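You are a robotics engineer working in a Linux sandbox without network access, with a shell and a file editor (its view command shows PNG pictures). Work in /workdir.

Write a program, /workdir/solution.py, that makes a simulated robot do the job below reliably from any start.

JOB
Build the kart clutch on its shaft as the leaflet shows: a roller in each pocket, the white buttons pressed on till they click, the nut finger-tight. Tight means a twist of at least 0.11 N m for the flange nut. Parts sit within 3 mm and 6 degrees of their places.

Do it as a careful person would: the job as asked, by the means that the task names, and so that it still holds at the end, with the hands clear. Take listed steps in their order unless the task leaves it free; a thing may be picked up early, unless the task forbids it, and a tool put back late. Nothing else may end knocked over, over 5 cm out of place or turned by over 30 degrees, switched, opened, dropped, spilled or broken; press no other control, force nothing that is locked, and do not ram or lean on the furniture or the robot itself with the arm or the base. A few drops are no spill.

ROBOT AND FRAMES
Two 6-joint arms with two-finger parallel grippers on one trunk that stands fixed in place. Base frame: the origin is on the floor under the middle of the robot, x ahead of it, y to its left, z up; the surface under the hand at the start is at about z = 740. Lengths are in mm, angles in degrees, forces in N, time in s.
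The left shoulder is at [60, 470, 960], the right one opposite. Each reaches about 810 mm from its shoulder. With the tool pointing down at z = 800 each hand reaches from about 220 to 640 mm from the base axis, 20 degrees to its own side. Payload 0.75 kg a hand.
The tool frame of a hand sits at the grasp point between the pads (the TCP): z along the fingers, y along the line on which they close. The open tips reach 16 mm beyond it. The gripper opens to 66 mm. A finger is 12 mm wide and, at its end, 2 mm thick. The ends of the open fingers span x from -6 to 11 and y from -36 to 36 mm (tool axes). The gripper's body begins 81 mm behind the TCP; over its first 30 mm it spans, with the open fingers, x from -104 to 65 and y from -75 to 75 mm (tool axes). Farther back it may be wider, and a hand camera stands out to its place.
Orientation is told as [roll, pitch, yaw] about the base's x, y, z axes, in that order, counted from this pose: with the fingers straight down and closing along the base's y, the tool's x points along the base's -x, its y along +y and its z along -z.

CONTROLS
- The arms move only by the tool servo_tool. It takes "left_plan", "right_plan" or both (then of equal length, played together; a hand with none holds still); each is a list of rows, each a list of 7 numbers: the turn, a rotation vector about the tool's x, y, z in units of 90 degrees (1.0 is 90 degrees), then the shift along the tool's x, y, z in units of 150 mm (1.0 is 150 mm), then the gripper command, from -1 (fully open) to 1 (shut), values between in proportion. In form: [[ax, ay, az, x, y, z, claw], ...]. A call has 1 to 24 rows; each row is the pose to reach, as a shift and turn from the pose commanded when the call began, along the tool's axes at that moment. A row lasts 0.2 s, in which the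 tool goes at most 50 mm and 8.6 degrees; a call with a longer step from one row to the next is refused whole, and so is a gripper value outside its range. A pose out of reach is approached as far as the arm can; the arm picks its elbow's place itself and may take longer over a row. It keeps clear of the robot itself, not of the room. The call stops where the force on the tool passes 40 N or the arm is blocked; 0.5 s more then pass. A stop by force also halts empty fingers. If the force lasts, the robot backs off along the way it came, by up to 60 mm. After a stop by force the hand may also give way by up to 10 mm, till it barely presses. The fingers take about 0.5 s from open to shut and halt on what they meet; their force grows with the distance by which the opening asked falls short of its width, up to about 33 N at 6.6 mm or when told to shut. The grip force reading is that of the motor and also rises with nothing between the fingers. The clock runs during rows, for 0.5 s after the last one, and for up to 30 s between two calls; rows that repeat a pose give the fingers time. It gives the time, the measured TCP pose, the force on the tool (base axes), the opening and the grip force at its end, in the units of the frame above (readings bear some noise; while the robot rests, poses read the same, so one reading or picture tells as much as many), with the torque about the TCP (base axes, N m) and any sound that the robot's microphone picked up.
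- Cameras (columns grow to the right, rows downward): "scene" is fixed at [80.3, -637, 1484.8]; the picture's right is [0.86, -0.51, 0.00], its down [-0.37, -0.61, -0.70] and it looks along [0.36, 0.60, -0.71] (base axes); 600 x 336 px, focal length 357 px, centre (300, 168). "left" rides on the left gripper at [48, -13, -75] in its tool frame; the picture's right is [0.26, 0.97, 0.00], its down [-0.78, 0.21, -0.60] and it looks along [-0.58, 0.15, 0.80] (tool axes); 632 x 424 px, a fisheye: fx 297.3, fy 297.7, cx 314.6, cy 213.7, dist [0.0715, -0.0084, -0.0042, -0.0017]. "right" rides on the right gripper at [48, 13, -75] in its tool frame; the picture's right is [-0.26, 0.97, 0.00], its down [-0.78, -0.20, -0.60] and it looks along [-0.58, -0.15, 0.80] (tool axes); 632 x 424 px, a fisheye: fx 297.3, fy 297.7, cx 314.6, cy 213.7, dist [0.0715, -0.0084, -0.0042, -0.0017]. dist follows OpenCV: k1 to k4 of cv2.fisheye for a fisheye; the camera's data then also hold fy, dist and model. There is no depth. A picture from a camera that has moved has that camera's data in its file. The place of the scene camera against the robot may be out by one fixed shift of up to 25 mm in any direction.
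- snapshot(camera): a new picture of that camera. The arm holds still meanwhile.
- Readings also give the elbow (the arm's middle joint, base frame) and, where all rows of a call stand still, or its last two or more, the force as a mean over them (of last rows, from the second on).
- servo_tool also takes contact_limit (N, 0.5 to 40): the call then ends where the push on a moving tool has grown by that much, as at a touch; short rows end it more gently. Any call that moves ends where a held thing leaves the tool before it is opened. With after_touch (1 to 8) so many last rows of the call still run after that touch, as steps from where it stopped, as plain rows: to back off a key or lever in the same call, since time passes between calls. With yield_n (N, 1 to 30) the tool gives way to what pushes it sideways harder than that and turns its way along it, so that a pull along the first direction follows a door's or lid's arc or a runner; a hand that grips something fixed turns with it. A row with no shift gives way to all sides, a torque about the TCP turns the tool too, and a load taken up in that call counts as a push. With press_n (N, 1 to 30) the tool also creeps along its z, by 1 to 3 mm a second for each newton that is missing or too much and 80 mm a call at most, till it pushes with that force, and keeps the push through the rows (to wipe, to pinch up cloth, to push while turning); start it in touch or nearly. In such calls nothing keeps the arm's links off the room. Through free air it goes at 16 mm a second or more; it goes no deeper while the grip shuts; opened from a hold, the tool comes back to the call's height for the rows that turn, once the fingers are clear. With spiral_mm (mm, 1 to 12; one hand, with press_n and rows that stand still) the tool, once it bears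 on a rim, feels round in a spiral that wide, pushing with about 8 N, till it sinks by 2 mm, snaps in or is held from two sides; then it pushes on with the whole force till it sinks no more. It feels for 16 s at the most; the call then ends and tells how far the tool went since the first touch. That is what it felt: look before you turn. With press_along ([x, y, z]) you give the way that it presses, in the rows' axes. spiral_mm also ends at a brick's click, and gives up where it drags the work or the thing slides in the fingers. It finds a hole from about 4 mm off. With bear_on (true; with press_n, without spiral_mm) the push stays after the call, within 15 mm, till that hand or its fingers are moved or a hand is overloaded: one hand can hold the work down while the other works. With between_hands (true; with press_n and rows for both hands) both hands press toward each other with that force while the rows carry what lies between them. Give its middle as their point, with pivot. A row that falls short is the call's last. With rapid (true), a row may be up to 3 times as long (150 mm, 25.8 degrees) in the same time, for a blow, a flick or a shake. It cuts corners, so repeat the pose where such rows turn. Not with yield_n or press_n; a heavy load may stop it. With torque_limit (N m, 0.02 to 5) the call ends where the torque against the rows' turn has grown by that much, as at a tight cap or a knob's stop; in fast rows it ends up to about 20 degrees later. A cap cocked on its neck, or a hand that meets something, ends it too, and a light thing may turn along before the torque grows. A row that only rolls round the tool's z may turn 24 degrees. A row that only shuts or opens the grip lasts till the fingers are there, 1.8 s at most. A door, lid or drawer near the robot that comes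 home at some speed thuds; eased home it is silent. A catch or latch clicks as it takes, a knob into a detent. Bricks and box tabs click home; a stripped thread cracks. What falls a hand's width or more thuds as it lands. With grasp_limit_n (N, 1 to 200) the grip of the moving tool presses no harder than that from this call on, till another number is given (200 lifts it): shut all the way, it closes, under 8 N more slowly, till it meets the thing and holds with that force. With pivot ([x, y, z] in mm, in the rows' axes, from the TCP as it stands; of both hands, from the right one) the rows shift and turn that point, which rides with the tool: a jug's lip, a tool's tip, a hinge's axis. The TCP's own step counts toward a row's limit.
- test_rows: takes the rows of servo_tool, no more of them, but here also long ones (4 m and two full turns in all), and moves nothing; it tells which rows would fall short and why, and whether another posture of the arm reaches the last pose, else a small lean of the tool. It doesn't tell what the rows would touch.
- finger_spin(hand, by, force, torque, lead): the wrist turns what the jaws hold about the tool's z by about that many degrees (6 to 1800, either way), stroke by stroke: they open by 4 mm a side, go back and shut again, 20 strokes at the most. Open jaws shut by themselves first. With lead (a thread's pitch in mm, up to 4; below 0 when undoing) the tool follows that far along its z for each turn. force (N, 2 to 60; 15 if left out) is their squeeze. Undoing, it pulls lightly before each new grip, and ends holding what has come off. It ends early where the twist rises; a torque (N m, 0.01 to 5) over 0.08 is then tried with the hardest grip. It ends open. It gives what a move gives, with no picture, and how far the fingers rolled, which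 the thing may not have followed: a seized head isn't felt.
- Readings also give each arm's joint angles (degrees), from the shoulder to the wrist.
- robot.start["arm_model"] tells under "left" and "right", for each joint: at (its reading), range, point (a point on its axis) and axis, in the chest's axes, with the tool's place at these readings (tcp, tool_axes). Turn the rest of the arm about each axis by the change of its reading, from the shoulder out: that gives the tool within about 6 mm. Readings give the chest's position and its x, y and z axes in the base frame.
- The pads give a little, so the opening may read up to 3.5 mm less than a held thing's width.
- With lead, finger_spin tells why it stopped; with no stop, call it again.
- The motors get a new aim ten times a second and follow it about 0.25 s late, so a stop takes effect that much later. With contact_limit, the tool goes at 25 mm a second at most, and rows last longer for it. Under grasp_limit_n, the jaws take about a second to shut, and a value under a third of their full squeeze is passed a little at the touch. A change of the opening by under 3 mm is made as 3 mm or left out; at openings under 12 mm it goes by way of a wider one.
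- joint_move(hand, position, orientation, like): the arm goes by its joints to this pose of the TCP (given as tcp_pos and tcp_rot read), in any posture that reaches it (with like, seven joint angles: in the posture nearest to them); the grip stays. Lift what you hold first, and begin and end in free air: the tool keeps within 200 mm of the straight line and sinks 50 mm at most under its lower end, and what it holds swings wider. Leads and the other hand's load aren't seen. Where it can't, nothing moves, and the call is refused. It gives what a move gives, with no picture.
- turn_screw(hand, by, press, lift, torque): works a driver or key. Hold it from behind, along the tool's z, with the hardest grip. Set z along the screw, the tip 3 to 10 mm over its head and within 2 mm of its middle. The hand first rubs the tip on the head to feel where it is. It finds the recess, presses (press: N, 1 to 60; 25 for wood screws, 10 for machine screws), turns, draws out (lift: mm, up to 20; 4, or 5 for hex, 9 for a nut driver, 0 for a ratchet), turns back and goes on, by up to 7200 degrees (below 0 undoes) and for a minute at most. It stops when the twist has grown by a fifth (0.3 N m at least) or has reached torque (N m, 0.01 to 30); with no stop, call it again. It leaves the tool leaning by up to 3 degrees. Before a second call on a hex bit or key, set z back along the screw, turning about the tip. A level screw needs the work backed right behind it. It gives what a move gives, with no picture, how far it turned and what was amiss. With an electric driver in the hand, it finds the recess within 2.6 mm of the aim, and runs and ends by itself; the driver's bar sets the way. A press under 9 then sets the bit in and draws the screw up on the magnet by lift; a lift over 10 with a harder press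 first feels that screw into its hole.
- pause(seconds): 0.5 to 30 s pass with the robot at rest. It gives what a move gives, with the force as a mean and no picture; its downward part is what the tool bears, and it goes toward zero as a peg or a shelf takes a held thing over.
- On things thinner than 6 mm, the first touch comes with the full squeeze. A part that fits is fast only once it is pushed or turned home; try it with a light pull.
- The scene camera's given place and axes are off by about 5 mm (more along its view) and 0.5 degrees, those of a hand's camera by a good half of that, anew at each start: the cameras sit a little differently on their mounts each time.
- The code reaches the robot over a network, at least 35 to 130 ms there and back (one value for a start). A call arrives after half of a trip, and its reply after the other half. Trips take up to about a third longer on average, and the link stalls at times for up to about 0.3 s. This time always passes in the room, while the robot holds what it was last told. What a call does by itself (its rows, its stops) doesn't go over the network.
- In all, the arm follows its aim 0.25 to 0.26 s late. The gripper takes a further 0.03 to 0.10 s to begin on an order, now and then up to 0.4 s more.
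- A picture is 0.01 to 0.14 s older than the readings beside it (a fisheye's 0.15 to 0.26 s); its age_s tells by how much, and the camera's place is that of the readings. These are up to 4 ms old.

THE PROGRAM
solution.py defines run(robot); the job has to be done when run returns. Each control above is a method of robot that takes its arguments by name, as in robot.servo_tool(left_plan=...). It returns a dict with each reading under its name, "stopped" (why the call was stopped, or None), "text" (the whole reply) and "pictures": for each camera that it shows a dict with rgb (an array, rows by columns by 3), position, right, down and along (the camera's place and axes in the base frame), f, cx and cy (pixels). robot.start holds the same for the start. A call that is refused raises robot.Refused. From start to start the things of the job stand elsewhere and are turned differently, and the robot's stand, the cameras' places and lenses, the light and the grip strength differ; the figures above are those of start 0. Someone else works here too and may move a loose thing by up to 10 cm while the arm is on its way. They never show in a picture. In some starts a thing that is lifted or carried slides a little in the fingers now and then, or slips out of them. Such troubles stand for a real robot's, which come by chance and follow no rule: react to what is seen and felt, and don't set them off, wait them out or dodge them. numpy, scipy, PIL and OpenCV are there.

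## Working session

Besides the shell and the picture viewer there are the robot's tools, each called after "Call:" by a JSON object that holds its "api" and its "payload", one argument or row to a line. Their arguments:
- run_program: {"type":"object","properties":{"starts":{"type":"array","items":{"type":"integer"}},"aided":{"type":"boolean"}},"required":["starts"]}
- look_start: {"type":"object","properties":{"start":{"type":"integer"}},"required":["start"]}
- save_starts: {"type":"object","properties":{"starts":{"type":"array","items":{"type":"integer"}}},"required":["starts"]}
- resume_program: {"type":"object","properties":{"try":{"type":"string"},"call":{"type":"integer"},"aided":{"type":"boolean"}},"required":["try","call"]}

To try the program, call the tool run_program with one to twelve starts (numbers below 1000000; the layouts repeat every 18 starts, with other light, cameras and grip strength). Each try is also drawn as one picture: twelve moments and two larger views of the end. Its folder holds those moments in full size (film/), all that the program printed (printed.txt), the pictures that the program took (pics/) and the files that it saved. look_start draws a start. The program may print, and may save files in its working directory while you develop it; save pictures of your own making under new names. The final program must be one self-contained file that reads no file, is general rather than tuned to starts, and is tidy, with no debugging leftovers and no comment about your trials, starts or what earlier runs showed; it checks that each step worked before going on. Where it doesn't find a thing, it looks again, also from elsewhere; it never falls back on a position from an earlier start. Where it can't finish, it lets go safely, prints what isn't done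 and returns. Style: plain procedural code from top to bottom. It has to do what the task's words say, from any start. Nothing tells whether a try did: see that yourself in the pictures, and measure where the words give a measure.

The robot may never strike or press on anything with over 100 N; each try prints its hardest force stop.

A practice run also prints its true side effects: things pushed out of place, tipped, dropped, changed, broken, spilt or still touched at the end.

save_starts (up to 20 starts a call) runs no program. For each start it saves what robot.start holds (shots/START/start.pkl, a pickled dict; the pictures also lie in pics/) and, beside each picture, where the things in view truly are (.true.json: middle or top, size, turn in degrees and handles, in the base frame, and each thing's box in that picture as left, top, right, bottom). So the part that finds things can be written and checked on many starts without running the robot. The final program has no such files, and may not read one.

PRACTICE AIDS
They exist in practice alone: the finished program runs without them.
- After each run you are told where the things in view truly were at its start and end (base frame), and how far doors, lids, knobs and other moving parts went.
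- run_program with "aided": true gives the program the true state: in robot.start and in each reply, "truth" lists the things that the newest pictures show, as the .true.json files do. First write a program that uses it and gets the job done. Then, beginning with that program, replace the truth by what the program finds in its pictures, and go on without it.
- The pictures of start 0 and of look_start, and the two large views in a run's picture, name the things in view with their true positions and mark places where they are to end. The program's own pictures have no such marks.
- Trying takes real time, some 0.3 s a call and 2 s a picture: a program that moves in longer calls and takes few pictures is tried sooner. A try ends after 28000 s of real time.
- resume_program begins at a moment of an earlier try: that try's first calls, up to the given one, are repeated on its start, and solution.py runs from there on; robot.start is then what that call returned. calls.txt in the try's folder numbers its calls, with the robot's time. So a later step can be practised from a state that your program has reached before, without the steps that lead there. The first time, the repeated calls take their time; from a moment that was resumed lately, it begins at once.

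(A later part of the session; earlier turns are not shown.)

```bash
cd /workdir; cat src/65_plan.py
```

```text
# ---------------------------------------------------------------- room for the hand

# Parts as stacks of discs: (radius, top).
DISCS = {'fixed sheave': [(52, 6), (30, 12), (12, 58)], 'sliding sheave': [(52, 20), (16.5, 32)],
         'ramp plate': [(50, 4), (15, 16)], 'roller': [(9, 9)], 'button': [(6.5, 10.5)]}
SHAFT_TOP = 126.0


def raise_disc(heights, centre, radius, top):
    mask = np.zeros(heights.shape, np.uint8)
    cell = (np.asarray(centre[:2]) - BENCH_LOW) / MAP_STEP * 8
    cv2.circle(mask, (int(cell[1]), int(cell[0])), int(radius / MAP_STEP * 8), 1, -1, shift=3)
    np.maximum(heights, np.float32(top) * mask, out=heights)


def map_ground():
    """Heights of what stays put: bench, robot, leaflet, jig and shaft."""
    grid = level_grid(BENCH_LOW, BENCH_HIGH, TABLE, MAP_STEP)
    depth = cv2.distanceTransform(WORK['leaflet'], cv2.DIST_L2, 3) * MAP_STEP
    heights = np.minimum(TABLE + (10 + 2 * depth) * (depth > 0), TABLE + 270).astype(np.float32)
    heights[(np.abs(grid - WORK['axis'])[..., :2] <= JIG_SIZE / 2).all(2)] = TABLE + JIG_HEIGHT
    for bolt in lattice((-55, 55), (-65, 65), (0,)):
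        raise_disc(heights, WORK['axis'] + bolt, 8, TABLE + 22)
    heights[grid[..., 0] < ROBOT_FRONT] = TABLE + 95
    sides = grid[WORK['free'], 1]
    heights[(grid[..., 1] < sides.min() - 50) | (grid[..., 1] > sides.max() + 50)] = TABLE + 200
    raise_disc(heights, WORK['axis'], 22, TABLE + 30)
    raise_disc(heights, WORK['axis'], 8.5, TABLE + 112)
    raise_disc(heights, WORK['axis'], 6, TABLE + SHAFT_TOP)
    WORK['ground'] = heights


def post_places(sheave, z):
    return [sheave['position'] + sheave['turn'] @ (POST_RADIUS * heading(angle) + z * UP) for angle in POSTS]


def height_maps(without=None, built=False):
    """How high things stand over the bench: closely for the fingers, widely for the rest of the hand."""
    heights = WORK['ground'].copy()
    if built:
        raise_disc(heights, WORK['axis'], 56, TABLE + 118)
    for place in [(a + b) / 2 for a in WORK['rests'] for b in WORK['rests'] if gap(a, b) < 110]:
        raise_disc(heights, place, 26, TABLE + 12)
    for thing in THINGS:
        kind, position = thing['kind'], thing['position']
        if kind == 'sliding sheave' and all(thing is not held for held in HELD.values()):
            for post in post_places(thing, 33.5):
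                raise_disc(heights, post, 2.5, post[2])
        if thing is not without and not thing['lost']:
            for radius, top in DISCS.get(kind, [KINDS[kind][1:3]]):
                raise_disc(heights, position, radius + 4 * (kind == 'button' and is_lying(thing)), position[2] + top)
    return heights, cv2.dilate(heights, disc(5))


def room_under(heights, points):
    """The least height of each set of points over a height map."""
    cells = np.clip(((points[..., :2] - BENCH_LOW) / MAP_STEP + 0.5).astype(int), 0, np.array(heights.shape) - 1)
    return (points[..., 2] - heights[cells[..., 0], cells[..., 1]]).min(-1)


def both_fingers(width):
    return np.vstack([finger_points(width, side) for side in (-1, 1)])


def pose_costs(hand, positions, turns, widths, rise, maps):
    """How awkward tool poses are, entered from `rise` above; infinite where they can't be taken."""
    costs = 2 * (1 + turns[:, 2, 2] + sum(strain(rough_joints(hand, positions + h * UP, turns)) for h in (0, rise)))
    able = np.isfinite(costs)
    room = room_under(maps[1], positions[able, None] + HAND_BODY @ turns[able].transpose(0, 2, 1))
    costs[able] += np.where(room > 5, np.maximum((22 - room) / 17, 0) ** 2, np.inf)
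    able = np.isfinite(costs)
    fingers = both_fingers(0) + widths[able, None, None] * (both_fingers(1) - both_fingers(0))
    points = positions[able, None] + fingers @ turns[able].transpose(0, 2, 1)
    costs[able] += np.where(room_under(maps[0], points) > -1.5, 0, np.inf) + 0.4 * (room_under(maps[1], points) < -1.5)
    costs[able] += 2 * ((points[..., 0] < ROBOT_FRONT + 14) & (points[..., 2] > TABLE + 38)).any(1)
    for tried_hand, position, turn in WORK['failed']:
        alike = (np.linalg.norm(positions - position, axis=1) < 20) & ((turns * turn).sum((1, 2)) > 2.9)
        costs += 1.5 * alike * (tried_hand == hand)
    return costs


# ---------------------------------------------------------------- choosing grips
# A grip is the tool's place and axes in the part's own axes, the width between the pads, and a risk.

# width between the pads, and how high over the part's foot the finger tips end
UPRIGHT_GRIP = {'spacer': (32, 2), 'fixed sheave': (24, 34), 'idler': (34, 3), 'sliding sheave': (33, 23.5),
                'ramp plate': (29.5, 5.5), 'washer': (32, 0), 'nut': (18, 6)}
LEANS = (-35, -25, -10, 0, 10, 20, 28, 35, 40, 45, 50)
SLACK = 7.0


def grip_at(thing, point, facing, lean, width, risk=0.0, tilt=0.0):
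    """The grip whose fingers' lowest corner is level with a point and whose pads close over it."""
    turn = rot(tilt * heading(facing)) @ tool_turn(facing, lean)
    aside = 5 * np.clip(lean / 55, -1, 1)
    lift = (5 - abs(aside)) * abs(np.sin(np.radians(lean))) + (width + SLACK) / 2 * abs(np.sin(np.radians(tilt)))
    aside -= FINGER_TIP[0] * (thing['kind'] == 'nut')
    position = point + lift * UP - turn @ (FINGER_TIP + [aside, 0, 0])
    return {'place': (position - thing['position']) @ thing['turn'], 'turn': thing['turn'].T @ turn,
            'width': width, 'risk': risk}


def final_grips(thing):
    """The grips on a part, as it lies, that serve to fit it."""
    kind, middle, axis = thing['kind'], thing['position'], thing['turn'][:, 2]
    if kind == 'roller':
        return [grip_at(thing, middle - 1.5 * UP, azimuth(axis) + turn, lean, 13) for turn in (90, 270) for lean in LEANS]
    if kind == 'button':
        return [grip_at(thing, middle + 3 * axis - 5 * UP, azimuth(-axis), lean, 13) for lean in LEANS if lean > 30]
    (width, height), yaw = UPRIGHT_GRIP[kind], azimuth(thing['turn'][:, 0])
    turns, most = (range(30, 360, 60), 20) if kind == 'nut' else (range(0, 360, 15), 90)
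    return [grip_at(thing, middle + height * UP, yaw + turn, lean, width)
            for turn in turns for lean in LEANS if abs(lean) <= most]


def other_grips(thing):
    """Further grips, good enough to carry a part to a better place."""
    kind, middle, axis = thing['kind'], thing['position'], thing['turn'][:, 2]
    if kind == 'nut':
        return [grip_at(thing, middle + 5 * UP, azimuth(thing['turn'][:, 0]) + turn, lean,
                        *((18, 0.7) if turn % 60 == 30 else (21, 1.5))) for turn in range(0, 360, 10) for lean in LEANS]
    if kind == 'button':
        return [grip_at(thing, middle + shift * axis - 5 * UP, azimuth(axis) + turn, lean,
                        round(np.abs(heading(turn)) @ [13, 21, 0]),
                        0.7 + abs(heading(2 * turn)[1]) + abs(shift) / 6 + abs(tilt) / 12, tilt)
                for turn in range(0, 360, 10) for lean in LEANS for tilt in (-12, 0, 12)
                for shift in ((-5, 0, 5) if abs(wrap(turn, 180)) <= 30 else (0,))]
    return []


def tool_for(grip, position, turn):
    """The tool's pose when a part in this grip has that pose."""
    return position + turn @ grip['place'], turn @ grip['turn']


def grip_costs(grips, poses, rise, maps):
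    """Costs by hand, pose of the part and grip."""
    positions, turns = (np.array(values) for values in zip(*poses))
    places = positions[:, None] + np.array([grip['place'] for grip in grips]) @ turns.transpose(0, 2, 1)
    tools = turns[:, None] @ np.array([grip['turn'] for grip in grips])
    widths = np.tile([grip['width'] + SLACK for grip in grips], len(poses))
    batches = np.array_split(np.arange(len(widths)), 1 + len(widths) // 1500)
    costs = [pose_costs(hand, places.reshape(-1, 3)[batch], tools.reshape(-1, 3, 3)[batch], widths[batch], rise, maps)
             for hand in HANDS for batch in batches]
    return np.hstack(costs).reshape(2, len(poses), len(grips))


def twist_costs(grips, poses, angle, maps):
    """Costs by hand, pose and grip of turning a part by an angle about the vertical."""
    return np.max([grip_costs(grips, [(position, rot_z(part) @ turn) for position, turn in poses], 0, maps)
                   for part in np.linspace(0, angle, abs(angle) // 15 + 1)], axis=0)


def seat_costs(thing, grips, seats, maps):
    rise = 25 if thing['kind'] in ROLLING else TABLE + SHAFT_TOP + 12 - seats[0][0][2]
    costs = grip_costs(grips, seats, rise, maps)
    if thing['kind'] == 'nut':
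        costs += twist_costs(grips, seats, -60, maps) + [25 * (1 + grip['turn'][2, 2]) for grip in grips]
    return costs


def resting(thing, place=(0, 0), yaw=0):
    """The part as it would rest on the bench at a place."""
    height = {'roller': 9, 'button': 6.5}.get(thing['kind'], 0)
    return dict(thing, position=at_height(place, TABLE + height), turn=lying(yaw) if height else rot_z(yaw))


def free_places(thing, maps):
    """Places of the bench with room to put a part down and take it again."""
    bare = (maps[0] <= TABLE) & WORK['free']
    room = cv2.distanceTransform(bare.astype(np.uint8), cv2.DIST_L2, 3) * MAP_STEP
    places = level_grid(BENCH_LOW, BENCH_HIGH, TABLE, MAP_STEP)[::20, ::20]
    wanted = max(KINDS[thing['kind']][1] + 18, 42)
    return places[(room[::20, ::20] > wanted) & (places[..., 0] > 250) & (places[..., 0] < 560)
                  & (np.abs(places[..., 1]) < 380)]


def taking_costs(thing, grips, maps):
    return grip_costs(grips, [(thing['position'], thing['turn'])], 25, maps) + [grip['risk'] for grip in grips]


def best_plan(costs, grips, goals, direct):
    hand, goal, grip = np.unravel_index(costs.argmin(), costs.shape)
    return {'cost': costs.min(), 'hand': HANDS[hand], 'grip': grips[grip], 'goal': goals[goal], 'direct': direct}


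def plan_direct(thing, seats):
    """The cheapest way to bring a part straight to one of its seats."""
    maps, grips = height_maps(thing), final_grips(thing)
    return best_plan(taking_costs(thing, grips, maps) + seat_costs(thing, grips, seats, maps), grips, seats, True)


def bench_stops(thing, maps):
    """Poses in which a part could be put down on the bench."""
    stops = [resting(thing, place, yaw) for place in free_places(thing, maps) for yaw in range(0, 360, 30)]
    return [(stop['position'], stop['turn']) for stop in stops + [resting(thing, WORK['axis'])]]


def plan_detour(thing, seats):
    """The cheapest way to bring a part to a place on the bench from which it can go to a seat."""
    maps, later, grips = height_maps(thing), height_maps(thing, built=True), final_grips(thing) + other_grips(thing)
    take = taking_costs(thing, grips, maps)
    best = np.argsort(take.min((0, 1)))[:40]
    grips, take = [grips[k] for k in best], take[..., best]
    stops = bench_stops(thing, maps)
    again = final_grips(resting(thing))
    again = again[::1 if len(again) < 50 else 5]
    onward = grip_costs(again, stops, 25, later) + seat_costs(thing, again, seats, maps).min(1, keepdims=True)
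    costs = 0.6 * (take + grip_costs(grips, stops, 25, maps)) + onward.min((0, 2))[:, None] + 1.5
    return best_plan(costs, grips, stops, False)


def plan_move(thing, seats):
    plan = plan_direct(thing, seats)
    return plan if plan['cost'] < 3 else min(plan, plan_detour(thing, seats), key=lambda plan: plan['cost'])


def in_shadow(thing):
    """Whether the finished clutch would make a part much harder to take."""
    grips = final_grips(thing) + other_grips(thing)
    now, later = (taking_costs(thing, grips, height_maps(thing, built)).min() for built in (False, True))
    return later > now + 1 or np.isinf(later)
```

```bash
cd /workdir; cat src/70_handling.py
```

```text
# ---------------------------------------------------------------- getting about

MASS = {'spacer': 0.04, 'fixed sheave': 0.35, 'idler': 0.04, 'sliding sheave': 0.3, 'ramp plate': 0.2}


def held_pose(hand):
    """Position and axes of the part in a hand."""
    (tip, tool), grip = pose(hand), HELD[hand]['grip']
    turn = tool @ grip['turn'].T
    return tip - turn @ grip['place'], turn


def in_tool(hand, points=np.zeros(3)):
    """Points of the held part in the tool frame."""
    grip = HELD[hand]['grip']
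    return (points - grip['place']) @ grip['turn']


def foot_of(kind):
    return {'roller': -6.5, 'button': -10.5}.get(kind, 0.0)


def top_of(thing):
    kind = thing['kind']
    return thing['position'][2] + (KINDS[kind][1] if is_lying(thing) else foot_of(kind) + KINDS[kind][2])


def hull_of(kind):
    radius, height = KINDS[kind][1:3]
    rings = (radius, 0), (radius / 2, 0), (min(radius, 17), height)
    return np.vstack([circle(ring, foot_of(kind) + z)[:, 0] for ring, z in rings])


def room_at(hand, q, heights):
    """How high the hand and what it holds are over a height map."""
    points = [HAND_BODY, both_fingers(ARM[hand]['width'])]
    points += [in_tool(hand, hull_of(HELD[hand]['kind']))] if HELD[hand] else []
    tip, tool = true_tool(hand, q)
    return room_under(heights, tip + np.vstack(points) @ tool.T)


def raised(hand, q, by):
    """Joint readings with the finger tips straight higher; the tool tilts where the arm is too short."""
    tip, tool = true_tool(hand, q)
    upper = joints_for(hand, tip + by * UP, tool)
    if not strain(upper) < strain(q) + 0.15 or not np.isfinite(strain(upper)):
        upper = nudged(hand, q, FINGER_TIP, by * UP, joints=(0, 1, 2))
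    return np.clip(upper, JOINT_LOW, JOINT_HIGH)


def withdraw(robot, hand):
    """Go straight up until the hand and what it holds are over everything near."""
    heights, path = cv2.dilate(height_maps(HELD[hand])[1], disc(8)), [ARM[hand]['q']]
    while room_at(hand, path[-1], heights) < 8 and len(path) < 16:
        path.append(raised(hand, path[-1], 8))
    follow(robot, hand, path[1:], 0.25, False)


def travel(robot, hand, goal):
    """Go to these joint readings over whatever stands between, and over loose parts wherever they may be."""
    if np.abs(ARM[OTHER[hand]]['q'] - PARK[OTHER[hand]]).max() > 8 and goal is not PARK[hand]:
        travel(robot, OTHER[hand], PARK[OTHER[hand]])
    if ARM[hand]['astray']:
        reset_aim(robot, hand)
    tallest = max([KINDS[kind][2] for kind in KINDS if not fitted(kind)], default=0)
    heights = np.maximum(height_maps(HELD[hand])[1], TABLE + tallest - 6)
    out, back = [ARM[hand]['q']], [goal]
    for _ in range(30):
        rooms = [room_at(hand, q, heights) for q in np.linspace(out[-1], back[-1], 24)]
        if min(rooms) > 14:
            break
        lower = min(out, back, key=lambda path: true_tool(hand, path[-1])[0][2])
        lower = out if rooms[0] <= 14 else back if rooms[-1] <= 14 else lower
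        lower.append(raised(hand, lower[-1], 16))
    follow(robot, hand, out[1:] + back[::-1])


def look_at(robot, hand, target, distance, slant):
    """A picture of a point from this far, about `slant` degrees off the vertical."""
    turns = np.array([tool_turn(facing, lean) for facing in range(0, 360, 15) for lean in range(-20, 55, 10)])
    place = mount(hand)[0]
    ray = unit(FINGER_TIP + [14, 0, 0] - place)
    positions = target - turns @ (place + distance * ray)
    costs = pose_costs(hand, positions, turns, np.full(len(turns), 66), 0, height_maps())
    costs += ((np.degrees(np.arccos(-turns[:, 2] @ ray)) - slant) / 12) ** 2
    costs += np.abs(rough_joints(hand, positions, turns) - ARM[hand]['q']).max(1) / 150
    if not np.isfinite(costs.min()):
        raise RuntimeError('the %s hand has no place to look from' % hand)
    ARM[hand]['claw'] = -1.0
    travel(robot, hand, joints_for(hand, positions[costs.argmin()], turns[costs.argmin()]))
    return look(robot, hand)


def nearer_hand(point):
    return min(HANDS, key=lambda hand: gap(point, SHOULDER[hand]))


def off_by(hand, point, goal):
    tip, tool = pose(hand)
    return goal - tip - tool @ point


def bring(robot, hand, point, goal, level, upright=1.5):
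    """Nudge a point of the tool through free air until it is within these distances of a goal."""
    for k in range(7):
        error = off_by(hand, point, goal)
        if np.hypot(error[0], error[1]) < level + 0.1 * k and abs(error[2]) < upright:
            break
        tip, tool = pose(hand)
        if np.linalg.norm(error) > 4:
            q = joints_for(hand, tip + error, tool)
        else:
            q = nudged(hand, ARM[hand]['q'], point, error, joints=(3, 4, 5))
            if abs(true_tool(hand, q)[0][2] - tip[2] - error[2]) > 0.7 * upright:
                q = nudged(hand, ARM[hand]['q'], point, error)
        follow(robot, hand, [q])
    dbg('bring', k, off_by(hand, point, goal))


def slide(robot, hand, point, goal, turn=None):
    """Move a point of the tool slowly along a straight line, the tool keeping near a turn."""
    tool, error = pose(hand)[1], off_by(hand, point, goal)
    turn = tool if turn is None else turn
    if np.linalg.norm(error) < 14 and np.linalg.norm(rotvec(turn @ tool.T)) < 2:
        path = [nudged(hand, ARM[hand]['q'], point, error)]
    else:
        path = [joints_for(hand, goal - share * error - turn @ point, turn) for share in (0.75, 0.5, 0.25, 0)]
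    return follow(robot, hand, path, 0.1, False)


def arc(hand, point, centre, turn, angle):
    """Joint readings that turn the tool about the vertical from a turn on, a point of it staying at a centre."""
    turns = [rot_z(part) @ turn for part in np.linspace(0, angle, int(abs(angle) / 10) + 2)[1:]]
    return np.array([joints_for(hand, centre - turn @ point, turn) for turn in turns])


# ---------------------------------------------------------------- taking and leaving parts

def viewpoint(hand, position, turn, maps):
    """Joint readings a little back from a tool pose, from which the camera sees what it would grip."""
    places = np.array([position - back * turn[:, 2] + up * UP for back, up in ((32, 14), (20, 24), (0, 32), (0, 25))])
    costs = pose_costs(hand, places, np.array([turn] * 4), np.full(4, 50), 0, maps) + [0, 0.5, 1, 3]
    return joints_for(hand, places[costs.argmin() if np.isfinite(costs.min()) else -1], turn)


def tell_ends(view, button, position, turn):
    """Fit a lying button both ways round, and tell its open end from its cap."""
    ends = sorted([turn, turn @ rot_x(180)], key=lambda turn: (view['eye'] - position) @ turn[:, 2])
    fits = [fit_pose([view], 'button', position, turn, 3 * LEVEL, [15 * UP], tinted=True) for turn in ends]
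    fits = [fit_pose([view], 'button', position, turn, 0.6 * LEVEL) for position, turn, _ in fits]
    depth = hole_depth(view, *fits[0][:2])
    dbg('  hole', depth, fits[0][2], fits[1][2])
    trust, button['trust'] = button.get('trust', 0.01), 0.04
    if depth is None or 0.1 < depth < 0.5:
        return max(fits, key=lambda fit: fit[2] + trust * fit[1][:, 2] @ button['turn'][:, 2])
    return fits[int(depth < 0.3)]


def sight(view, thing):
    """Measure a part in a close picture; tells whether it lies as it was thought to."""
    kind, place = thing['kind'], thing['position']
    yaws = {'button': (0, 90, 180, 270), 'roller': (0, 90), 'sliding sheave': (0, 60), 'ramp plate': (0, 60)}
    reach, angle = (16, 48) if is_lying(thing) else (8, 32)
    turns = [rot_z(yaw) @ thing['turn'] for yaw in yaws.get(kind, [0])]
    fits = [fit_pose([view], kind, place, turn, reach * LEVEL, twists_for(kind, turn, angle), tinted=kind in ROLLING)
            for turn in turns]
    position, turn, support = max(fits, key=lambda fit: fit[2])
    dbg('  fits', np.round([100 * fit[2] for fit in fits]))
    if support < (0.15 if kind in ROLLING else 0.3) or likeness(view, kind, position, turn) < 0.05:
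        dbg('sight failed', kind, position - place, support, likeness(view, kind, position, turn))
        thing.update(lost=not thing['fitted'])
        WORK['mistaken'] += [] if 'grip' in thing else [place]
        raise RuntimeError('the %s is not where it was' % kind)
    if kind == 'button':
        position, turn, support = tell_ends(view, thing, position, turn)
    shifted, turned = gap(position, place), np.linalg.norm(rotvec(turn @ thing['turn'].T))
    dbg('sight', kind, position - place, turned, support, likeness(view, kind, position, turn))
    thing.update(position=position, turn=turn)
    return shifted < 6 and turned < 12


def note_grip(view, position, turn):
    """Keep how the part lies in the hand that took this picture."""
    thing = HELD[view['hand']]
    thing['grip'] = dict(thing['grip'], place=(view['tip'] - position) @ turn, turn=turn.T @ view['tool'])


def take(robot, hand, thing, grip):
    """Grip a part; tells whether it lay so that this grip could be taken."""
    ARM[hand]['claw'] = 1 - 50 / 33
    travel(robot, hand, viewpoint(hand, *tool_for(grip, thing['position'], thing['turn']), height_maps(thing)))
    if not sight(look(robot, hand), thing):
        return False
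    position, turn = tool_for(grip, thing['position'], thing['turn'])
    tips = position + turn @ FINGER_TIP
    above = max(top_of(thing) + 6 - tips[2], 10) * UP
    ARM[hand]['claw'] = 1 - (grip['width'] + SLACK + 1) / 33
    follow(robot, hand, [joints_for(hand, position + above, turn)], 0.3)
    bring(robot, hand, FINGER_TIP, tips + above, 1.2, 4)
    for _ in range(3):
        if abs(off_by(hand, FINGER_TIP, tips)[2]) > 0.9:
            slide(robot, hand, FINGER_TIP, tips)
    dbg('down', off_by(hand, FINGER_TIP, tips), ARM[hand]['force'])
    if off_by(hand, FINGER_TIP, tips)[2] < -4.5:
        raise RuntimeError('the fingers met something over the %s' % thing['kind'])
    width = set_grip(robot, hand, 0)
    dbg('gripped', off_by(hand, FINGER_TIP, tips), width)
    if not -5 < width - grip['width'] < 2.5 and (not grip['risk'] or width < 8):
        set_grip(robot, hand, max(width, grip['width']) + SLACK)
        raise RuntimeError('the grip on the %s missed' % thing['kind'])
    view = look(robot, hand)
    across = unit(at_height(view['tool'][:, 1], 0))
    middle = thing['position'] + across * ((view['tip'] + view['tool'] @ FINGER_TIP - thing['position']) @ across)
    position, turn, support = fit_pose([view], thing['kind'], middle, thing['turn'],
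                                       [0.7 * across, 4 * np.cross(UP, across)],
                                       twists_for(thing['kind'], thing['turn'], 10), 0.04, thing['kind'] in ROLLING)
    dbg('in hand', (position - middle) @ np.array([np.cross(across, UP), across, UP]).T, support)
    HELD[hand], LOAD[hand], thing['grip'] = thing, MASS.get(thing['kind'], 0.0), grip
    note_grip(view, position, turn)
    return True


def check_grip(view):
    """Measure again how the part lies in the hand; tells whether it has stayed as it was."""
    hand = view['hand']
    (position, turn), (x, y, z), kind = held_pose(hand), view['tool'].T, HELD[hand]['kind']
    shown = [view]
    if kind in ROLLING and gap(view['eye'], WORK['axis']) < gap(view['eye'], position):
        shown = [masked(view, WORK['axis'] + np.vstack([circle(9, 90), circle(6, SHAFT_TOP)])[:, 0])]
    fits = [fit_pose(shown, kind, position, turn, [0.7 * x, 0.7 * y]),
            fit_pose(shown, kind, position, turn, [7 * x, 0.7 * y, 7 * z], [], 0.04),
            fit_pose(shown, kind, position, turn, [7 * x, 0.7 * y, 7 * z], [16 * y], 0.04)]
    best = np.argmax([fit[2] for fit in fits] / np.array([1, 1.25, 1.7 if kind in ROLLING else 1.35]))
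    dbg('regrip', best, (fits[1][0] - position) @ view['tool'], (fits[2][0] - position) @ view['tool'], rotvec(fits[2][1] @ turn.T) @ y, np.round([100 * fit[2] for fit in fits]))
    if fits[best][2] > 0.3:
        note_grip(view, *fits[best][:2])
    if fits[best][2] <= 0.3 or best and kind == 'nut':
        raise RuntimeError('the %s has shifted too far in the fingers' % kind)
    return best == 0


def without_held(view):
    position, turn = held_pose(view['hand'])
    return masked(view, position + hull_of(HELD[view['hand']]['kind']) @ turn.T)


def hover(robot, hand, position, turn):
    """Carry the held part to a pose in the air; gives a picture in which its place in the hand is known."""
    travel(robot, hand, joints_for(hand, *tool_for(HELD[hand]['grip'], position, turn)))
    for _ in range(3):
        view = look(robot, hand)
        if check_grip(view):
            break
        q = joints_for(hand, *tool_for(HELD[hand]['grip'], position, turn))
        if not np.isfinite(strain(q)):
            raise RuntimeError('the %s has turned too far in the fingers' % HELD[hand]['kind'])
        follow(robot, hand, [q], 0.2)
    return view


def feel_round(robot, hand, point, radius):
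    """Circle with a light push, so that a part finds its way past the edge it rests on."""
    q = ARM[hand]['q']
    path = [nudged(hand, q, point, radius * heading(angle) - 3 * UP, radius * heading(2 * angle)[1])
            for angle in range(0, 450, 45)]
    follow(robot, hand, path + [nudged(hand, q, point, -3 * UP)], 0.08, False)


def work_down(robot, hand, point, goal, edges, leeway):
    """Lower a point of the held part past edges at these heights over a goal; gives the height that is left."""
    turn, radii, stalls = pose(hand)[1], [3, 4, 5, 6], 0
    for _ in range(50):
        left = -off_by(hand, point, goal)[2]
        if left < 1:
            break
        step = np.clip(min([left - edge for edge in edges if edge < left + 3] + [left]) + 2, 5.5, 13)
        slide(robot, hand, point, goal + max(left - step, -2) * UP, turn)
        now = -off_by(hand, point, goal)[2]
        dbg('sink', left, step, off_by(hand, point, goal), ARM[hand]['force'])
        stalls = stalls + 1 if left - now < 1.5 else 0
        if stalls > (0 if bearing(hand) > 3.5 else 2):
            if now < leeway or not radii:
                break
            stalls = 0
            feel_round(robot, hand, point, radii.pop(0))
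            dbg('felt', off_by(hand, point, goal), ARM[hand]['force'])
            if now + off_by(hand, point, goal)[2] > 1.8:
                goal = goal - 0.7 * at_height(off_by(hand, point, goal), 0)
    return -off_by(hand, point, goal)[2]


def let_go(robot, hand):
    thing = HELD[hand]
    rest(robot, hand)
    thing['position'], thing['turn'] = held_pose(hand)
    LOAD[hand], HELD[hand] = 0.0, None
    set_grip(robot, hand, ARM[hand]['width'] + SLACK + 2)
    withdraw(robot, hand)


def put_down(robot, hand, position, turn):
    """Set the held part on the bench."""
    thing = HELD[hand]
    travel(robot, hand, joints_for(hand, *tool_for(thing['grip'], position + 12 * UP, turn)))
    middle = in_tool(hand)
    for _ in range(3):
        if off_by(hand, middle, position)[2] < -0.7:
            slide(robot, hand, middle, held_pose(hand)[0] + (off_by(hand, middle, position)[2] - 1) * UP)
    dbg('put down', off_by(hand, middle, position))
    let_go(robot, hand)
    thing.update(resting(thing, thing['position'], azimuth(thing['turn'][:, 2 * is_lying(thing)])))


def free_hands(robot):
    """After a setback: lift both hands clear, and put down what they hold."""
    for hand in HANDS:
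        rest(robot, hand)
        if HELD[hand] and (HELD[hand]['fitted'] or HELD[hand].get('started')):
            let_go(robot, hand)
        withdraw(robot, hand)
        if HELD[hand]:
            thing, maps = HELD[hand], height_maps(HELD[hand])
            stops = bench_stops(thing, maps)
            costs = grip_costs([thing['grip']], stops, 25, maps)[HANDS.index(hand), :, 0]
            put_down(robot, hand, *stops[costs.argmin()])


def without_clutch(views):
    built = WORK['axis'] + np.vstack([circle(52, z)[:, 0] for z in (40, 110)])
    return [masked(view, built) for view in views] if fitted('fixed sheave') else views


def seek(robot, kind):
    """Look for parts that went missing: round where they were, then over the whole bench."""
    places = [thing['position'] for thing in THINGS if thing['lost']]
    THINGS[:] = [thing for thing in THINGS if not thing['lost']]
    for place in places:
        find_parts(without_clutch([look_at(robot, nearer_hand(place), at_height(place, TABLE) + 50 * heading(angle),
                                           300, 15) for angle in (0, 120, 240)]))
    for swing in (7, -6, 0):
        if loose(kind):
            break
        for hand in HANDS:
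            travel(robot, hand, PARK[hand])
        views = without_clutch(survey(robot, swing))
        WORK['mistaken'] = WORK['mistaken'] if swing else []
        THINGS[:] = [thing for thing in THINGS if thing['fitted']]
        find_parts(views)
    if not loose(kind):
        raise LookupError('no %s is to be seen' % kind)
```

```bash
cd /workdir; cat src/80_rings.py src/85_pockets.py src/90_run.py; cat dev/spy.py dev/full.py
```

```text
# ---------------------------------------------------------------- parts that go on the shaft

# The heights over the bench at which a part's foot meets an edge on its way down, and its seat.
STAGES = {'spacer': (126, 112, 30), 'fixed sheave': (126, 112, 40), 'idler': (126, 112, 98, 52),
          'sliding sheave': (126, 112, 98, 66), 'ramp plate': (126, 112, 108, 98), 'washer': (126, 114),
          'nut': (126, 119)}
NUT_PITCH, NUT_TORQUE = 1.5, 0.22


def on_shaft(kind):
    """Whether a part of this kind has been left on the shaft short of being fitted."""
    return any(gap(thing['position'], WORK['axis']) < 5 for thing in loose(kind))


def height_on_shaft(robot, hand, thing):
    """Look along the shaft for a part and note where it is; gives its height over its seat."""
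    kind, seat = thing['kind'], WORK['axis'] + STAGES[thing['kind']][-1] * UP
    view = look_at(robot, hand, seat + 12 * UP, 170, 38)
    turn = rot_z(azimuth(thing['turn'][:, 0]))
    fits = [fit_pose([view], kind, seat + z * UP, turn, [*1.5 * LEVEL, 5 * UP], twists_for(kind, turn, 30), 0.03)
            for z in range(0, int(SHAFT_TOP) + 6 - STAGES[kind][-1], 8)]
    scores = [support + 0.2 * likeness(view, kind, position, turn) for position, turn, support in fits]
    position, turn, support = fits[np.argmax(scores)]
    dbg('on shaft', kind, position - seat, support, np.round(100 * np.array(scores)))
    if support < 0.3:
        thing.update(position=seat, fitted=False, lost=True)
        raise RuntimeError('the %s is not on the shaft' % kind)
    thing.update(position=position, turn=turn)
    return position[2] - seat[2]


def thread_on(robot, hand, seat):
    """Lower the held ring over the shaft to its seat."""
    thing, axis = HELD[hand], WORK['axis']
    stages = np.array(STAGES[thing['kind']])
    hover(robot, hand, axis + (SHAFT_TOP + 10) * UP, seat[1])
    bring(robot, hand, in_tool(hand), axis + (SHAFT_TOP + 6) * UP, 0.9, 2.5)
    left = work_down(robot, hand, in_tool(hand), seat[0], stages - stages[-1], 4.5)
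    if left + stages[-1] > SHAFT_TOP - 4.5:
        raise RuntimeError('the %s does not go over the shaft' % thing['kind'])
    let_go(robot, hand)
    if height_on_shaft(robot, hand, thing) > 4:
        raise RuntimeError('the %s hangs over its seat' % thing['kind'])
    thing.update(fitted=True, position=seat[0])


def start_nut(robot, hand, seat):
    """Set the held nut on the top of the thread."""
    top = WORK['axis'] + (SHAFT_TOP - 1) * UP
    hover(robot, hand, top + 10 * UP, seat[1])
    bring(robot, hand, in_tool(hand), top + 6 * UP, 0.6, 2)
    work_down(robot, hand, in_tool(hand), top - 4 * UP, [4], 9)
    feel_round(robot, hand, in_tool(hand), 2)
    dbg('nut on', held_pose(hand)[0] - top, ARM[hand]['force'])
    if gap(held_pose(hand)[0], top) > 4.5:
        raise RuntimeError('the nut does not sit on the thread')


def twist_nut(robot, hand, centre, turn, stroke):
    """Turn the held nut by one stroke; tells whether the twist stopped it again and again."""
    done, halts = 0, 0
    while halts < 3:
        path = arc(hand, in_tool(hand), centre - 1 * UP, rot_z(-done) @ turn, done - stroke)
        if follow(robot, hand, path, 0.9, False, torque_limit=NUT_TORQUE):
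            return False
        before, done = done, -rotvec(pose(hand)[1] @ turn.T)[2]
        halts = halts + 1 if done - before < 15 else 1
        dbg('halt', done, ARM[hand]['width'], robot.last[hand + '_ft_torque'])
    return True


def screw_on(robot, hand, seat):
    """Start the held nut on the thread and turn it, stroke by stroke, until it is tight."""
    nut = HELD[hand]
    if not nut.get('started'):
        start_nut(robot, hand, seat)
    nut['started'], foot, turn = True, in_tool(hand), tool_for(nut['grip'], *seat)[1]
    centre = (held_pose(hand)[0] + at_height(WORK['axis'], held_pose(hand)[0][2])) / 2
    lowest = centre[2] - 6 if seat[0][2] == TABLE + STAGES['nut'][-1] else TABLE + STAGES['nut'][-1]
    stroke = 120 if np.isfinite(strain(arc(hand, foot, centre, turn, -120))).all() else 60
    for _ in range(2200 // stroke):
        tight = twist_nut(robot, hand, centre, turn, stroke)
        dbg('stroke', off_by(hand, foot, centre), ARM[hand]['force'], robot.last[hand + '_ft_torque'], ARM[hand]['width'])
        if tight:
            break
        HELD[hand] = None
        set_grip(robot, hand, 29)
        centre[2] = max(centre[2] - stroke / 360 * NUT_PITCH, lowest)
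        follow(robot, hand, arc(hand, foot, centre, rot_z(-stroke) @ turn, stroke), 1.4, False)
        bring(robot, hand, foot, centre, 1.2, 1.2)
        if set_grip(robot, hand, 0) > 21.5:
            centre[2], lowest = centre[2] + 1.2, lowest + 1.2
        HELD[hand] = nut
    let_go(robot, hand)
    height = height_on_shaft(robot, hand, nut)
    nut.update(fitted=tight and height < 3, started=tight or height < 4.5)
    if not nut['fitted']:
        raise RuntimeError('the nut has not run down tight')


# ---------------------------------------------------------------- rollers and buttons

# radius and height on the sliding sheave of a part's middle, and the angles at which there is a place for it
SHEAVE_PLACES = {'roller': (POCKET_RADIUS, 21.0, POCKETS), 'button': (POST_RADIUS, 34.0, POSTS)}
ROLLER_DROP, PIN_LENGTH = 3.0, 10.0


def sheave():
    """The fitted sliding sheave, or one that stands for it until then."""
    to_come = {'position': WORK['axis'] + STAGES['sliding sheave'][-1] * UP, 'turn': np.eye(3)}
    return (fitted('sliding sheave') + [to_come])[0]


def sheave_place(kind, angle):
    radius, z, _ = SHEAVE_PLACES[kind]
    return sheave()['position'] + sheave()['turn'] @ (radius * heading(angle) + z * UP)


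def move_sheave(position, turn):
    """Note a new pose of the sheave and of what sits on it."""
    sheave().update(position=position, turn=turn)
    for thing in fitted('roller') + fitted('button'):
        thing['position'] = sheave_place(thing['kind'], thing['angle'])


def seats_for(kind):
    """The poses in which the next part of a kind may be fitted."""
    turn = sheave()['turn']
    started = [(thing['position'], thing['turn']) for thing in loose(kind) if thing.get('started')]
    if started:
        return started
    if kind in STAGES:
        yaws = range(0, 360, 120 if kind == 'ramp plate' else 15)
        return [(WORK['axis'] + STAGES[kind][-1] * UP, turn @ rot_z(yaw)) for yaw in yaws]
    angles = [angle for angle in SHEAVE_PLACES[kind][2] if all(angle != thing['angle'] for thing in fitted(kind))]
    if kind == 'roller':
        return [(sheave_place(kind, angle) + ROLLER_DROP * UP, turn @ lying(angle + side) @ rot_z(roll))
                for angle in angles for side in (90, -90) for roll in range(0, 360, 10)]
    return [(sheave_place(kind, angle), rot_z(yaw)) for angle in angles for yaw in range(0, 360, 10)]


def sight_sheave(view, angle):
    """Measure the sheave, which may have turned by up to this angle."""
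    seat = WORK['axis'] + STAGES['sliding sheave'][-1] * UP
    position, turn, support = fit_pose([view], 'sliding sheave', seat, sheave()['turn'], 3.5 * LEVEL, [angle * UP], 0.02)
    dbg('sheave', position - seat, rotvec(turn @ sheave()['turn'].T)[2], support)
    if support > 0.3:
        move_sheave(position, turn)


def in_pocket(view, angle, expected):
    """Whether a picture shows a roller lying in the pocket at this angle."""
    place, turn = sheave_place('roller', angle), sheave()['turn'] @ lying(angle + 90)
    if likeness(view, 'roller', place, turn) < (0.15 if expected else 0.4):
        return False
    position = fit_pose([view], 'roller', place, turn, 8 * LEVEL, [30 * UP], 0.04, True)[0]
    dbg('pocket', angle, (position - place) @ turn, likeness(view, 'roller', place, turn))
    return gap(position, place) < 6


def inspect_sheave(robot):
    """Look down on the sheave, and note how it stands and which pockets hold a roller."""
    expected, full = {thing['angle'] for thing in fitted('roller')}, set()
    for aside in (0, 40, -40):
        view = look_at(robot, nearer_hand(WORK['axis']), sheave()['position'] + [0, aside, 22], 190, 8)
        sight_sheave(view, 50)
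        full |= {angle for angle in POCKETS if in_pocket(view, angle, angle in expected)}
        if full >= expected:
            break
    THINGS[:] = [thing for thing in THINGS if thing['kind'] != 'roller' or not thing['fitted']]
    THINGS.extend({'kind': 'roller', 'position': sheave_place('roller', angle), 'turn': lying(0), 'angle': angle,
                   'fitted': True, 'lost': False} for angle in full)


def hover_over_sheave(robot, hand, seat, rise):
    """Bring the held part over its place on the sheave, and give that place as measured from there."""
    thing = HELD[hand]
    kind = thing['kind']
    thing['angle'] = min(SHEAVE_PLACES[kind][2], key=lambda angle: gap(sheave_place(kind, angle), seat[0]))
    sight_sheave(without_held(hover(robot, hand, seat[0] + rise * UP, seat[1])), 5)
    return sheave_place(kind, thing['angle'])


def lay_roller(robot, hand, seat):
    roller = HELD[hand]
    goal = hover_over_sheave(robot, hand, seat, 17) + ROLLER_DROP * UP
    bring(robot, hand, in_tool(hand), goal + 12 * UP, 0.9, 3)
    if work_down(robot, hand, in_tool(hand), goal, [7], 3.5) > 4.5:
        raise RuntimeError('the roller does not go into its pocket')
    let_go(robot, hand)
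    roller['fitted'] = True
    inspect_sheave(robot)
    if all(thing['angle'] != roller['angle'] for thing in fitted('roller')):
        raise RuntimeError('the roller is not in its pocket')


def press_home(robot, hand, point):
    """Push harder and harder until a click is heard; tells whether it came."""
    q, force, since = ARM[hand]['q'], 0.0, len(HEARD)
    while not any('snap' in sound or 'click' in sound for sound in HEARD[since:]):
        if ARM[hand]['force'][2] > 37 or force > 70:
            break
        force += np.clip(0.6 * (38.5 - ARM[hand]['force'][2]), 1, 4)
        if not bear_down(robot, hand, point, q, force):
            break
        dbg('press', force, off_by(hand, point, true_tool(hand, q)[0] + true_tool(hand, q)[1] @ point), ARM[hand]['force'])
    bear_down(robot, hand, point, q, 0)
    return any('snap' in sound or 'click' in sound for sound in HEARD[since:])


def seat_button(robot, hand, seat):
    button = HELD[hand]
    goal = hover_over_sheave(robot, hand, seat, 18) + foot_of('button') * UP
    foot = in_tool(hand, foot_of('button') * UP)
    bring(robot, hand, foot, goal + (PIN_LENGTH + 4) * UP, 0.6, 1.5)
    if work_down(robot, hand, foot, goal - 1 * UP, [PIN_LENGTH + 1], 5) > 5.5:
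        raise RuntimeError('the button does not go on its pin')
    sight_sheave(without_held(look(robot, hand)), 15)
    dbg('on pin', off_by(hand, foot, sheave_place('button', button['angle']) + foot_of('button') * UP))
    if gap(held_pose(hand)[0], sheave_place('button', button['angle'])) > 5.5:
        raise RuntimeError('the button stands beside its pin')
    if not press_home(robot, hand, foot):
        raise RuntimeError('the button does not click')
    button['fitted'] = True
    let_go(robot, hand)
    inspect_sheave(robot)


def ease_of_seats(kind, angle):
    """The cost of the best free seat, were the sheave turned by this angle."""
    position, turn, part = sheave()['position'], sheave()['turn'], resting(loose(kind)[0])
    move_sheave(position, rot_z(angle) @ turn)
    cost = seat_costs(part, final_grips(part), seats_for(kind), height_maps()).min()
    move_sheave(position, turn)
    return cost


def turn_sheave(robot, kind):
    """Turn the sheave by its hub if that brings a free seat into easy reach."""
    now = ease_of_seats(kind, 0)
    if now < 2:
        return
    hub, maps = sheave(), height_maps(sheave())
    grips, poses = final_grips(hub), [(hub['position'], hub['turn'])]
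    costs = {angle: twist_costs(grips, poses, angle, maps) + taking_costs(hub, grips, maps)
             for angle in (-90, -60, -30, 30, 60, 90)}
    totals = {angle: min(ease_of_seats(kind, angle), 20) + 0.2 * costs[angle].min() for angle in costs}
    angle = min(totals, key=totals.get)
    dbg('turn sheave', now, totals)
    if totals[angle] > now - 0.5:
        return
    plan = best_plan(costs[angle], grips, poses, True)
    hand = plan['hand']
    if take(robot, hand, hub, plan['grip']):
        LOAD[hand] = 0.0
        follow(robot, hand, arc(hand, in_tool(hand), held_pose(hand)[0], pose(hand)[1], angle), 0.6, False)
        let_go(robot, hand)
        move_sheave(poses[0][0], rot_z(azimuth(hub['turn'][:, 0])))
    inspect_sheave(robot)


# ---------------------------------------------------------------- the job

ORDER = ['spacer', 'fixed sheave', 'idler', 'sliding sheave', 'roller', 'button', 'ramp plate', 'washer', 'nut']
FITTERS = {'roller': lay_roller, 'button': seat_button, 'nut': screw_on}


def get_bearings(robot):
    """Calibrate the arms and map the bench; tells whether that worked."""
    views = []
    for swing in (0, 7, -6):
        views += survey(robot, swing)
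        if calibrate(views) and find_bench(views):
            map_ground()
            find_parts(views)
            return True
    return False


def carry_out(robot, thing, plan):
    """Take a part and bring it to its goal; a tool pose at which that goes wrong is shunned from then on."""
    hand, grip = plan['hand'], plan['grip']
    dbg('==', thing['kind'], hand, plan['cost'], plan['direct'], lean_of(thing['turn'] @ grip['turn']), lean_of(plan['goal'][1] @ grip['turn']))
    if not np.isfinite(plan['cost']):
        thing['lost'] = True
        raise RuntimeError('no grip on the %s is within reach' % thing['kind'])
    WORK['failed'].append((hand, *tool_for(grip, thing['position'], thing['turn'])))
    if take(robot, hand, thing, grip):
        WORK['failed'][-1] = (hand, *tool_for(grip, *plan['goal']))
        if plan['direct']:
            FITTERS.get(thing['kind'], thread_on)(robot, hand, plan['goal'])
        else:
            put_down(robot, hand, *plan['goal'])
    WORK['failed'].pop()


def advance(robot, kind):
    """Make one move toward fitting the next part of a kind."""
    if not loose(kind) or any(thing['lost'] for thing in THINGS):
        seek(robot, kind)
    if kind in ('fixed sheave', 'sliding sheave'):
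        for thing in THINGS:
            if thing['kind'] != kind and not thing['fitted'] and thing.get('shifts', 0) < 4 and in_shadow(thing):
                thing['shifts'] = thing.get('shifts', 0) + 1
                plan = plan_detour(thing, seats_for(thing['kind']))
                if np.isfinite(plan['cost']):
                    return carry_out(robot, thing, plan)
    if kind in SHEAVE_PLACES:
        turn_sheave(robot, kind)
    seats = seats_for(kind)
    thing = min(loose(kind), key=lambda thing: plan_direct(thing, seats)['cost'])
    carry_out(robot, thing, plan_move(thing, seats))


def still_to_fit():
    return [kind for kind in ORDER for _ in range(KINDS[kind][0] - len(fitted(kind)))]


def recover(robot):
    """After a setback: get the hands clear, and see how the open clutch stands."""
    free_hands(robot)
    if fitted('sliding sheave') and not fitted('ramp plate') and not on_shaft('ramp plate'):
        inspect_sheave(robot)


def build(robot):
    """Fit the parts in their order, trying again after setbacks."""
    fewest, setbacks, moves, upset = len(still_to_fit()), 0, 0, False
    while setbacks < 9 and moves < 30:
        try:
            if upset:
                recover(robot)
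            upset = False
            if not still_to_fit() or setbacks > 6:
                break
            advance(robot, still_to_fit()[0])
        except (RuntimeError, robot.Refused) as setback:
            print('setback:', setback)
            dbg('SETBACK', setback)
            setbacks, upset = setbacks + 1, True
        except LookupError as loss:
            print(loss)
            break
        moves += 1
        if len(still_to_fit()) < fewest:
            fewest, setbacks, moves = len(still_to_fit()), 0, 0


def run(robot):
    wake_arms(robot)
    try:
        if get_bearings(robot):
            build(robot)
        for hand in HANDS:
            travel(robot, hand, PARK[hand])
    except (RuntimeError, robot.Refused) as setback:
        print('setback:', setback)
    print('not done: ' + ', '.join(still_to_fit()) if still_to_fit() else 'the clutch is built')

# ---- dev harness
import pickle, time, os, glob
np.set_printoptions(precision=1,suppress=True,linewidth=200)
_LOG=open('dbg.txt','w'); ROBOT=[None]
def dbg(*a):
    print(ROBOT[0].n if ROBOT[0] else '',*['%.2f'%x if isinstance(x,(float,np.floating)) else x for x in a],file=_LOG,flush=True)
def lean_of(R): return '%d/%d'%(wrap(azimuth(R[:,1])-90),np.degrees(np.arctan2(-R[2,0],-R[2,2])))
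class Spy:
    def __init__(s,robot,n=0): s.r=robot; s.start=robot.start; s.n=n; s.log=[]; s.Refused=robot.Refused; ROBOT[0]=s
    def __getattr__(s,k):
        f=getattr(s.r,k)
        def g(**kw):
            r=f(**kw); s.n+=1; s.last=r
            if k!='snapshot':
                s.log.append((s.n,k,kw,{a:b for a,b in r.items() if a not in('pictures','truth')},{h:ARM[h].get('aim') for h in HANDS},dict(LOAD)))
                extra=[l for l in r['text'].split('\n') if not l.startswith(('left_','right_','t:','chest','left joints','right joints'))]
                if r['stopped'] or extra: dbg('  !!',k,r['stopped'],' | '.join(extra)[:330])
            return r
        return g
_look=look
def look(robot,hand):
    v=_look(robot,hand); v['call']=robot.n; H=HELD[hand]
    pickle.dump(dict(hand=hand,q=v['q'],width=v['width'],rgb=v['rgb'],truth=robot.last.get('truth'),call=robot.n,load=LOAD[hand],
        held=H and (H['kind'],)+held_pose(hand)),open('v%03d.pkl'%robot.n,'wb'))
    return v
STATE=('ARM','WORK','THINGS','HELD','LOAD')
def keep(robot):
    pickle.dump({k:globals()[k] for k in STATE},open('s%d.pkl'%robot.n,'wb')); pickle.dump(ARM,open('arm.pkl','wb'))
def recall(robot):
    """find the saved state that belongs to this resumed moment"""
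    t,q=robot.start['t'],np.r_[robot.start['left_tcp_pos'],robot.start['right_tcp_pos']]
    best=None
    for f in glob.glob('/workdir/runs/%s_start*/s%d.pkl'%RESUME):
        S=pickle.load(open(f,'rb')); e=np.abs(np.r_[forward('left',S['ARM']['left']['q'])[0],forward('right',S['ARM']['right']['q'])[0]]-q).max()
        if best is None or e<best[0]: best=(e,S)
    globals().update(best[1]); dbg('recalled',best[0]); take_readings(robot.start)

import traceback
_run=run; _advance=advance
def now(robot): return robot.log[-1][3]['t'] if robot.log else 0
def advance(robot,kind):
    keep(robot); t=time.process_time(); n=len(still_to_fit()); _advance(robot,kind)
    if len(still_to_fit())<n: dbg('## done',kind,'cpu %.0f'%(time.process_time()-t),'t',now(robot))
def run(robot):
    robot=Spy(robot)
    try: _run(robot)
    except Exception as e: dbg(traceback.format_exc()); print('CRASH',repr(e)[:200])
    finally: pickle.dump(robot.log,open('log.pkl','wb')); keep(robot)
```

```bash
cd /workdir; for d in runs/023_* runs/024_* runs/025_*; do echo "== $d: $(tail -1 $d/printed.txt | cut -c1-80)"; grep -h SETBACK $d/dbg.txt 2>/dev/null | sed 's/SETBACK //' | cut -c1-60 | tr '\n' ';' | cut -c1-520; echo; done
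```

```text
== runs/023_start0: not done: nut
115 the fixed sheave is not where it was;367 the roller is not in its pocket;636 the button slipped out of the fingers;802 no grip on the nut is within reach;806 no grip on the nut is within reach;810 no grip on the nut is within reach;814 no grip on the nut is within reach;818 no grip on the nut is within reach;822 no grip on the nut is within reach;826 no grip on the nut is within reach;830 no grip on the nut is within reach;

== runs/023_start13: not done: roller, button, button, button, ramp plate, washer, nut
122 the fixed sheave slipped out of the fingers;472 the roller is not in its pocket;548 no roller is to be seen;617 no roller is to be seen;686 no roller is to be seen;755 no roller is to be seen;824 no roller is to be seen;893 no roller is to be seen;962 no roller is to be seen;

== runs/023_start3: not done: roller, roller, button, button, button, ramp plate, washer, nut
306 the roller does not go into its pocket;369 the roller is not in its pocket;422 the roller does not go into its pocket;505 the roller is not in its pocket;582 no roller is to be seen;651 no roller is to be seen;720 no roller is to be seen;789 no roller is to be seen;858 no roller is to be seen;927 no roller is to be seen;996 no roller is to be seen;

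== runs/023_start5: not done: roller, button, button, button, ramp plate, washer, nut
123 the fixed sheave slipped out of the fingers;304 the roller is not in its pocket;523 no roller is to be seen;591 no roller is to be seen;658 no roller is to be seen;725 no roller is to be seen;792 no roller is to be seen;859 no roller is to be seen;926 no roller is to be seen;993 no roller is to be seen;

== runs/024_start10: the clutch is built
96 the washer is not where it was;181 the idler slipped out of the fingers;501 the button does not click;597 the button stands beside its pin;

== runs/024_start12: not done: roller, button, button, ramp plate, washer, nut

== runs/024_start14: the clutch is built
344 the button is not where it was;496 the button stands beside its pin;516 the button is not where it was;

== runs/024_start15: not done: nut
413 the roller has shifted too far in the fingers;657 the nut is not where it was;735 the nut is not where it was;

== runs/024_start16: the clutch is built
177 the sliding sheave slipped out of the fingers;197 the sliding sheave is not where it was;265 the roller is not where it was;

== runs/024_start17: not done: nut
639 the nut slipped out of the fingers;

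== runs/024_start19: the clutch is built
161 the fixed sheave is not where it was;

== runs/024_start4: not done: roller, button, button, button, ramp plate, washer, nut
295 the roller is not where it was;314 the roller is not where it was;352 no grip on the roller is within reach;359 no grip on the roller is within reach;366 no grip on the roller is within reach;373 no grip on the roller is within reach;380 no grip on the roller is within reach;387 no grip on the roller is within reach;394 no grip on the roller is within reach;

== runs/024_start6: the clutch is built
211 the roller is not where it was;624 the nut is not where it was;

== runs/024_start7: not done: button, button, ramp plate, washer, nut
414 the right arm was held up on its way;426 the right arm was held up on its way;438 the right arm was held up on its way;450 the right arm was held up on its way;462 the right arm was held up on its way;474 the right arm was held up on its way;486 the right arm was held up on its way;

== runs/024_start8: not done: roller, button, ramp plate, washer, nut
160 the idler slipped out of the fingers;387 the button is not where it was;

== runs/024_start9: not done: button, ramp plate, washer, nut
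398 the button stands beside its pin;420 the button is not where it was;460 the button is not where it was;594 the button is not where it was;

== runs/025_start18: calibration: 3792 marks, misfit 0.31 mm

== runs/025_start20: calibration: 3021 marks, misfit 0.31 mm

== runs/025_start21: not done: roller, roller, button, button, button, ramp plate, washer, nut
373 the roller does not go into its pocket;

== runs/025_start23: 

== runs/025_start25: calibration: 3252 marks, misfit 0.27 mm

== runs/025_start27: calibration: 2908 marks, misfit 0.35 mm

== runs/025_start30: the clutch is built

== runs/025_start31: calibration: 3052 marks, misfit 0.32 mm

== runs/025_start33: the clutch is built
187 the idler is not where it was;497 the button stands beside its pin;563 the button does not click;

== runs/025_start35: the clutch is built
377 the roller does not go into its pocket;383 the right arm was held up on its way;389 the right arm was held up on its way;395 the right arm was held up on its way;401 the right arm was held up on its way;407 the right arm was held up on its way;536 the grip on the button missed;548 the button is not where it was;615 the button stands beside its pin;

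== runs/025_start37: the clutch is built

== runs/025_start40: not done: idler, sliding sheave, roller, roller, roller, roller, roller, roller,
186 the idler is not on the shaft;
```

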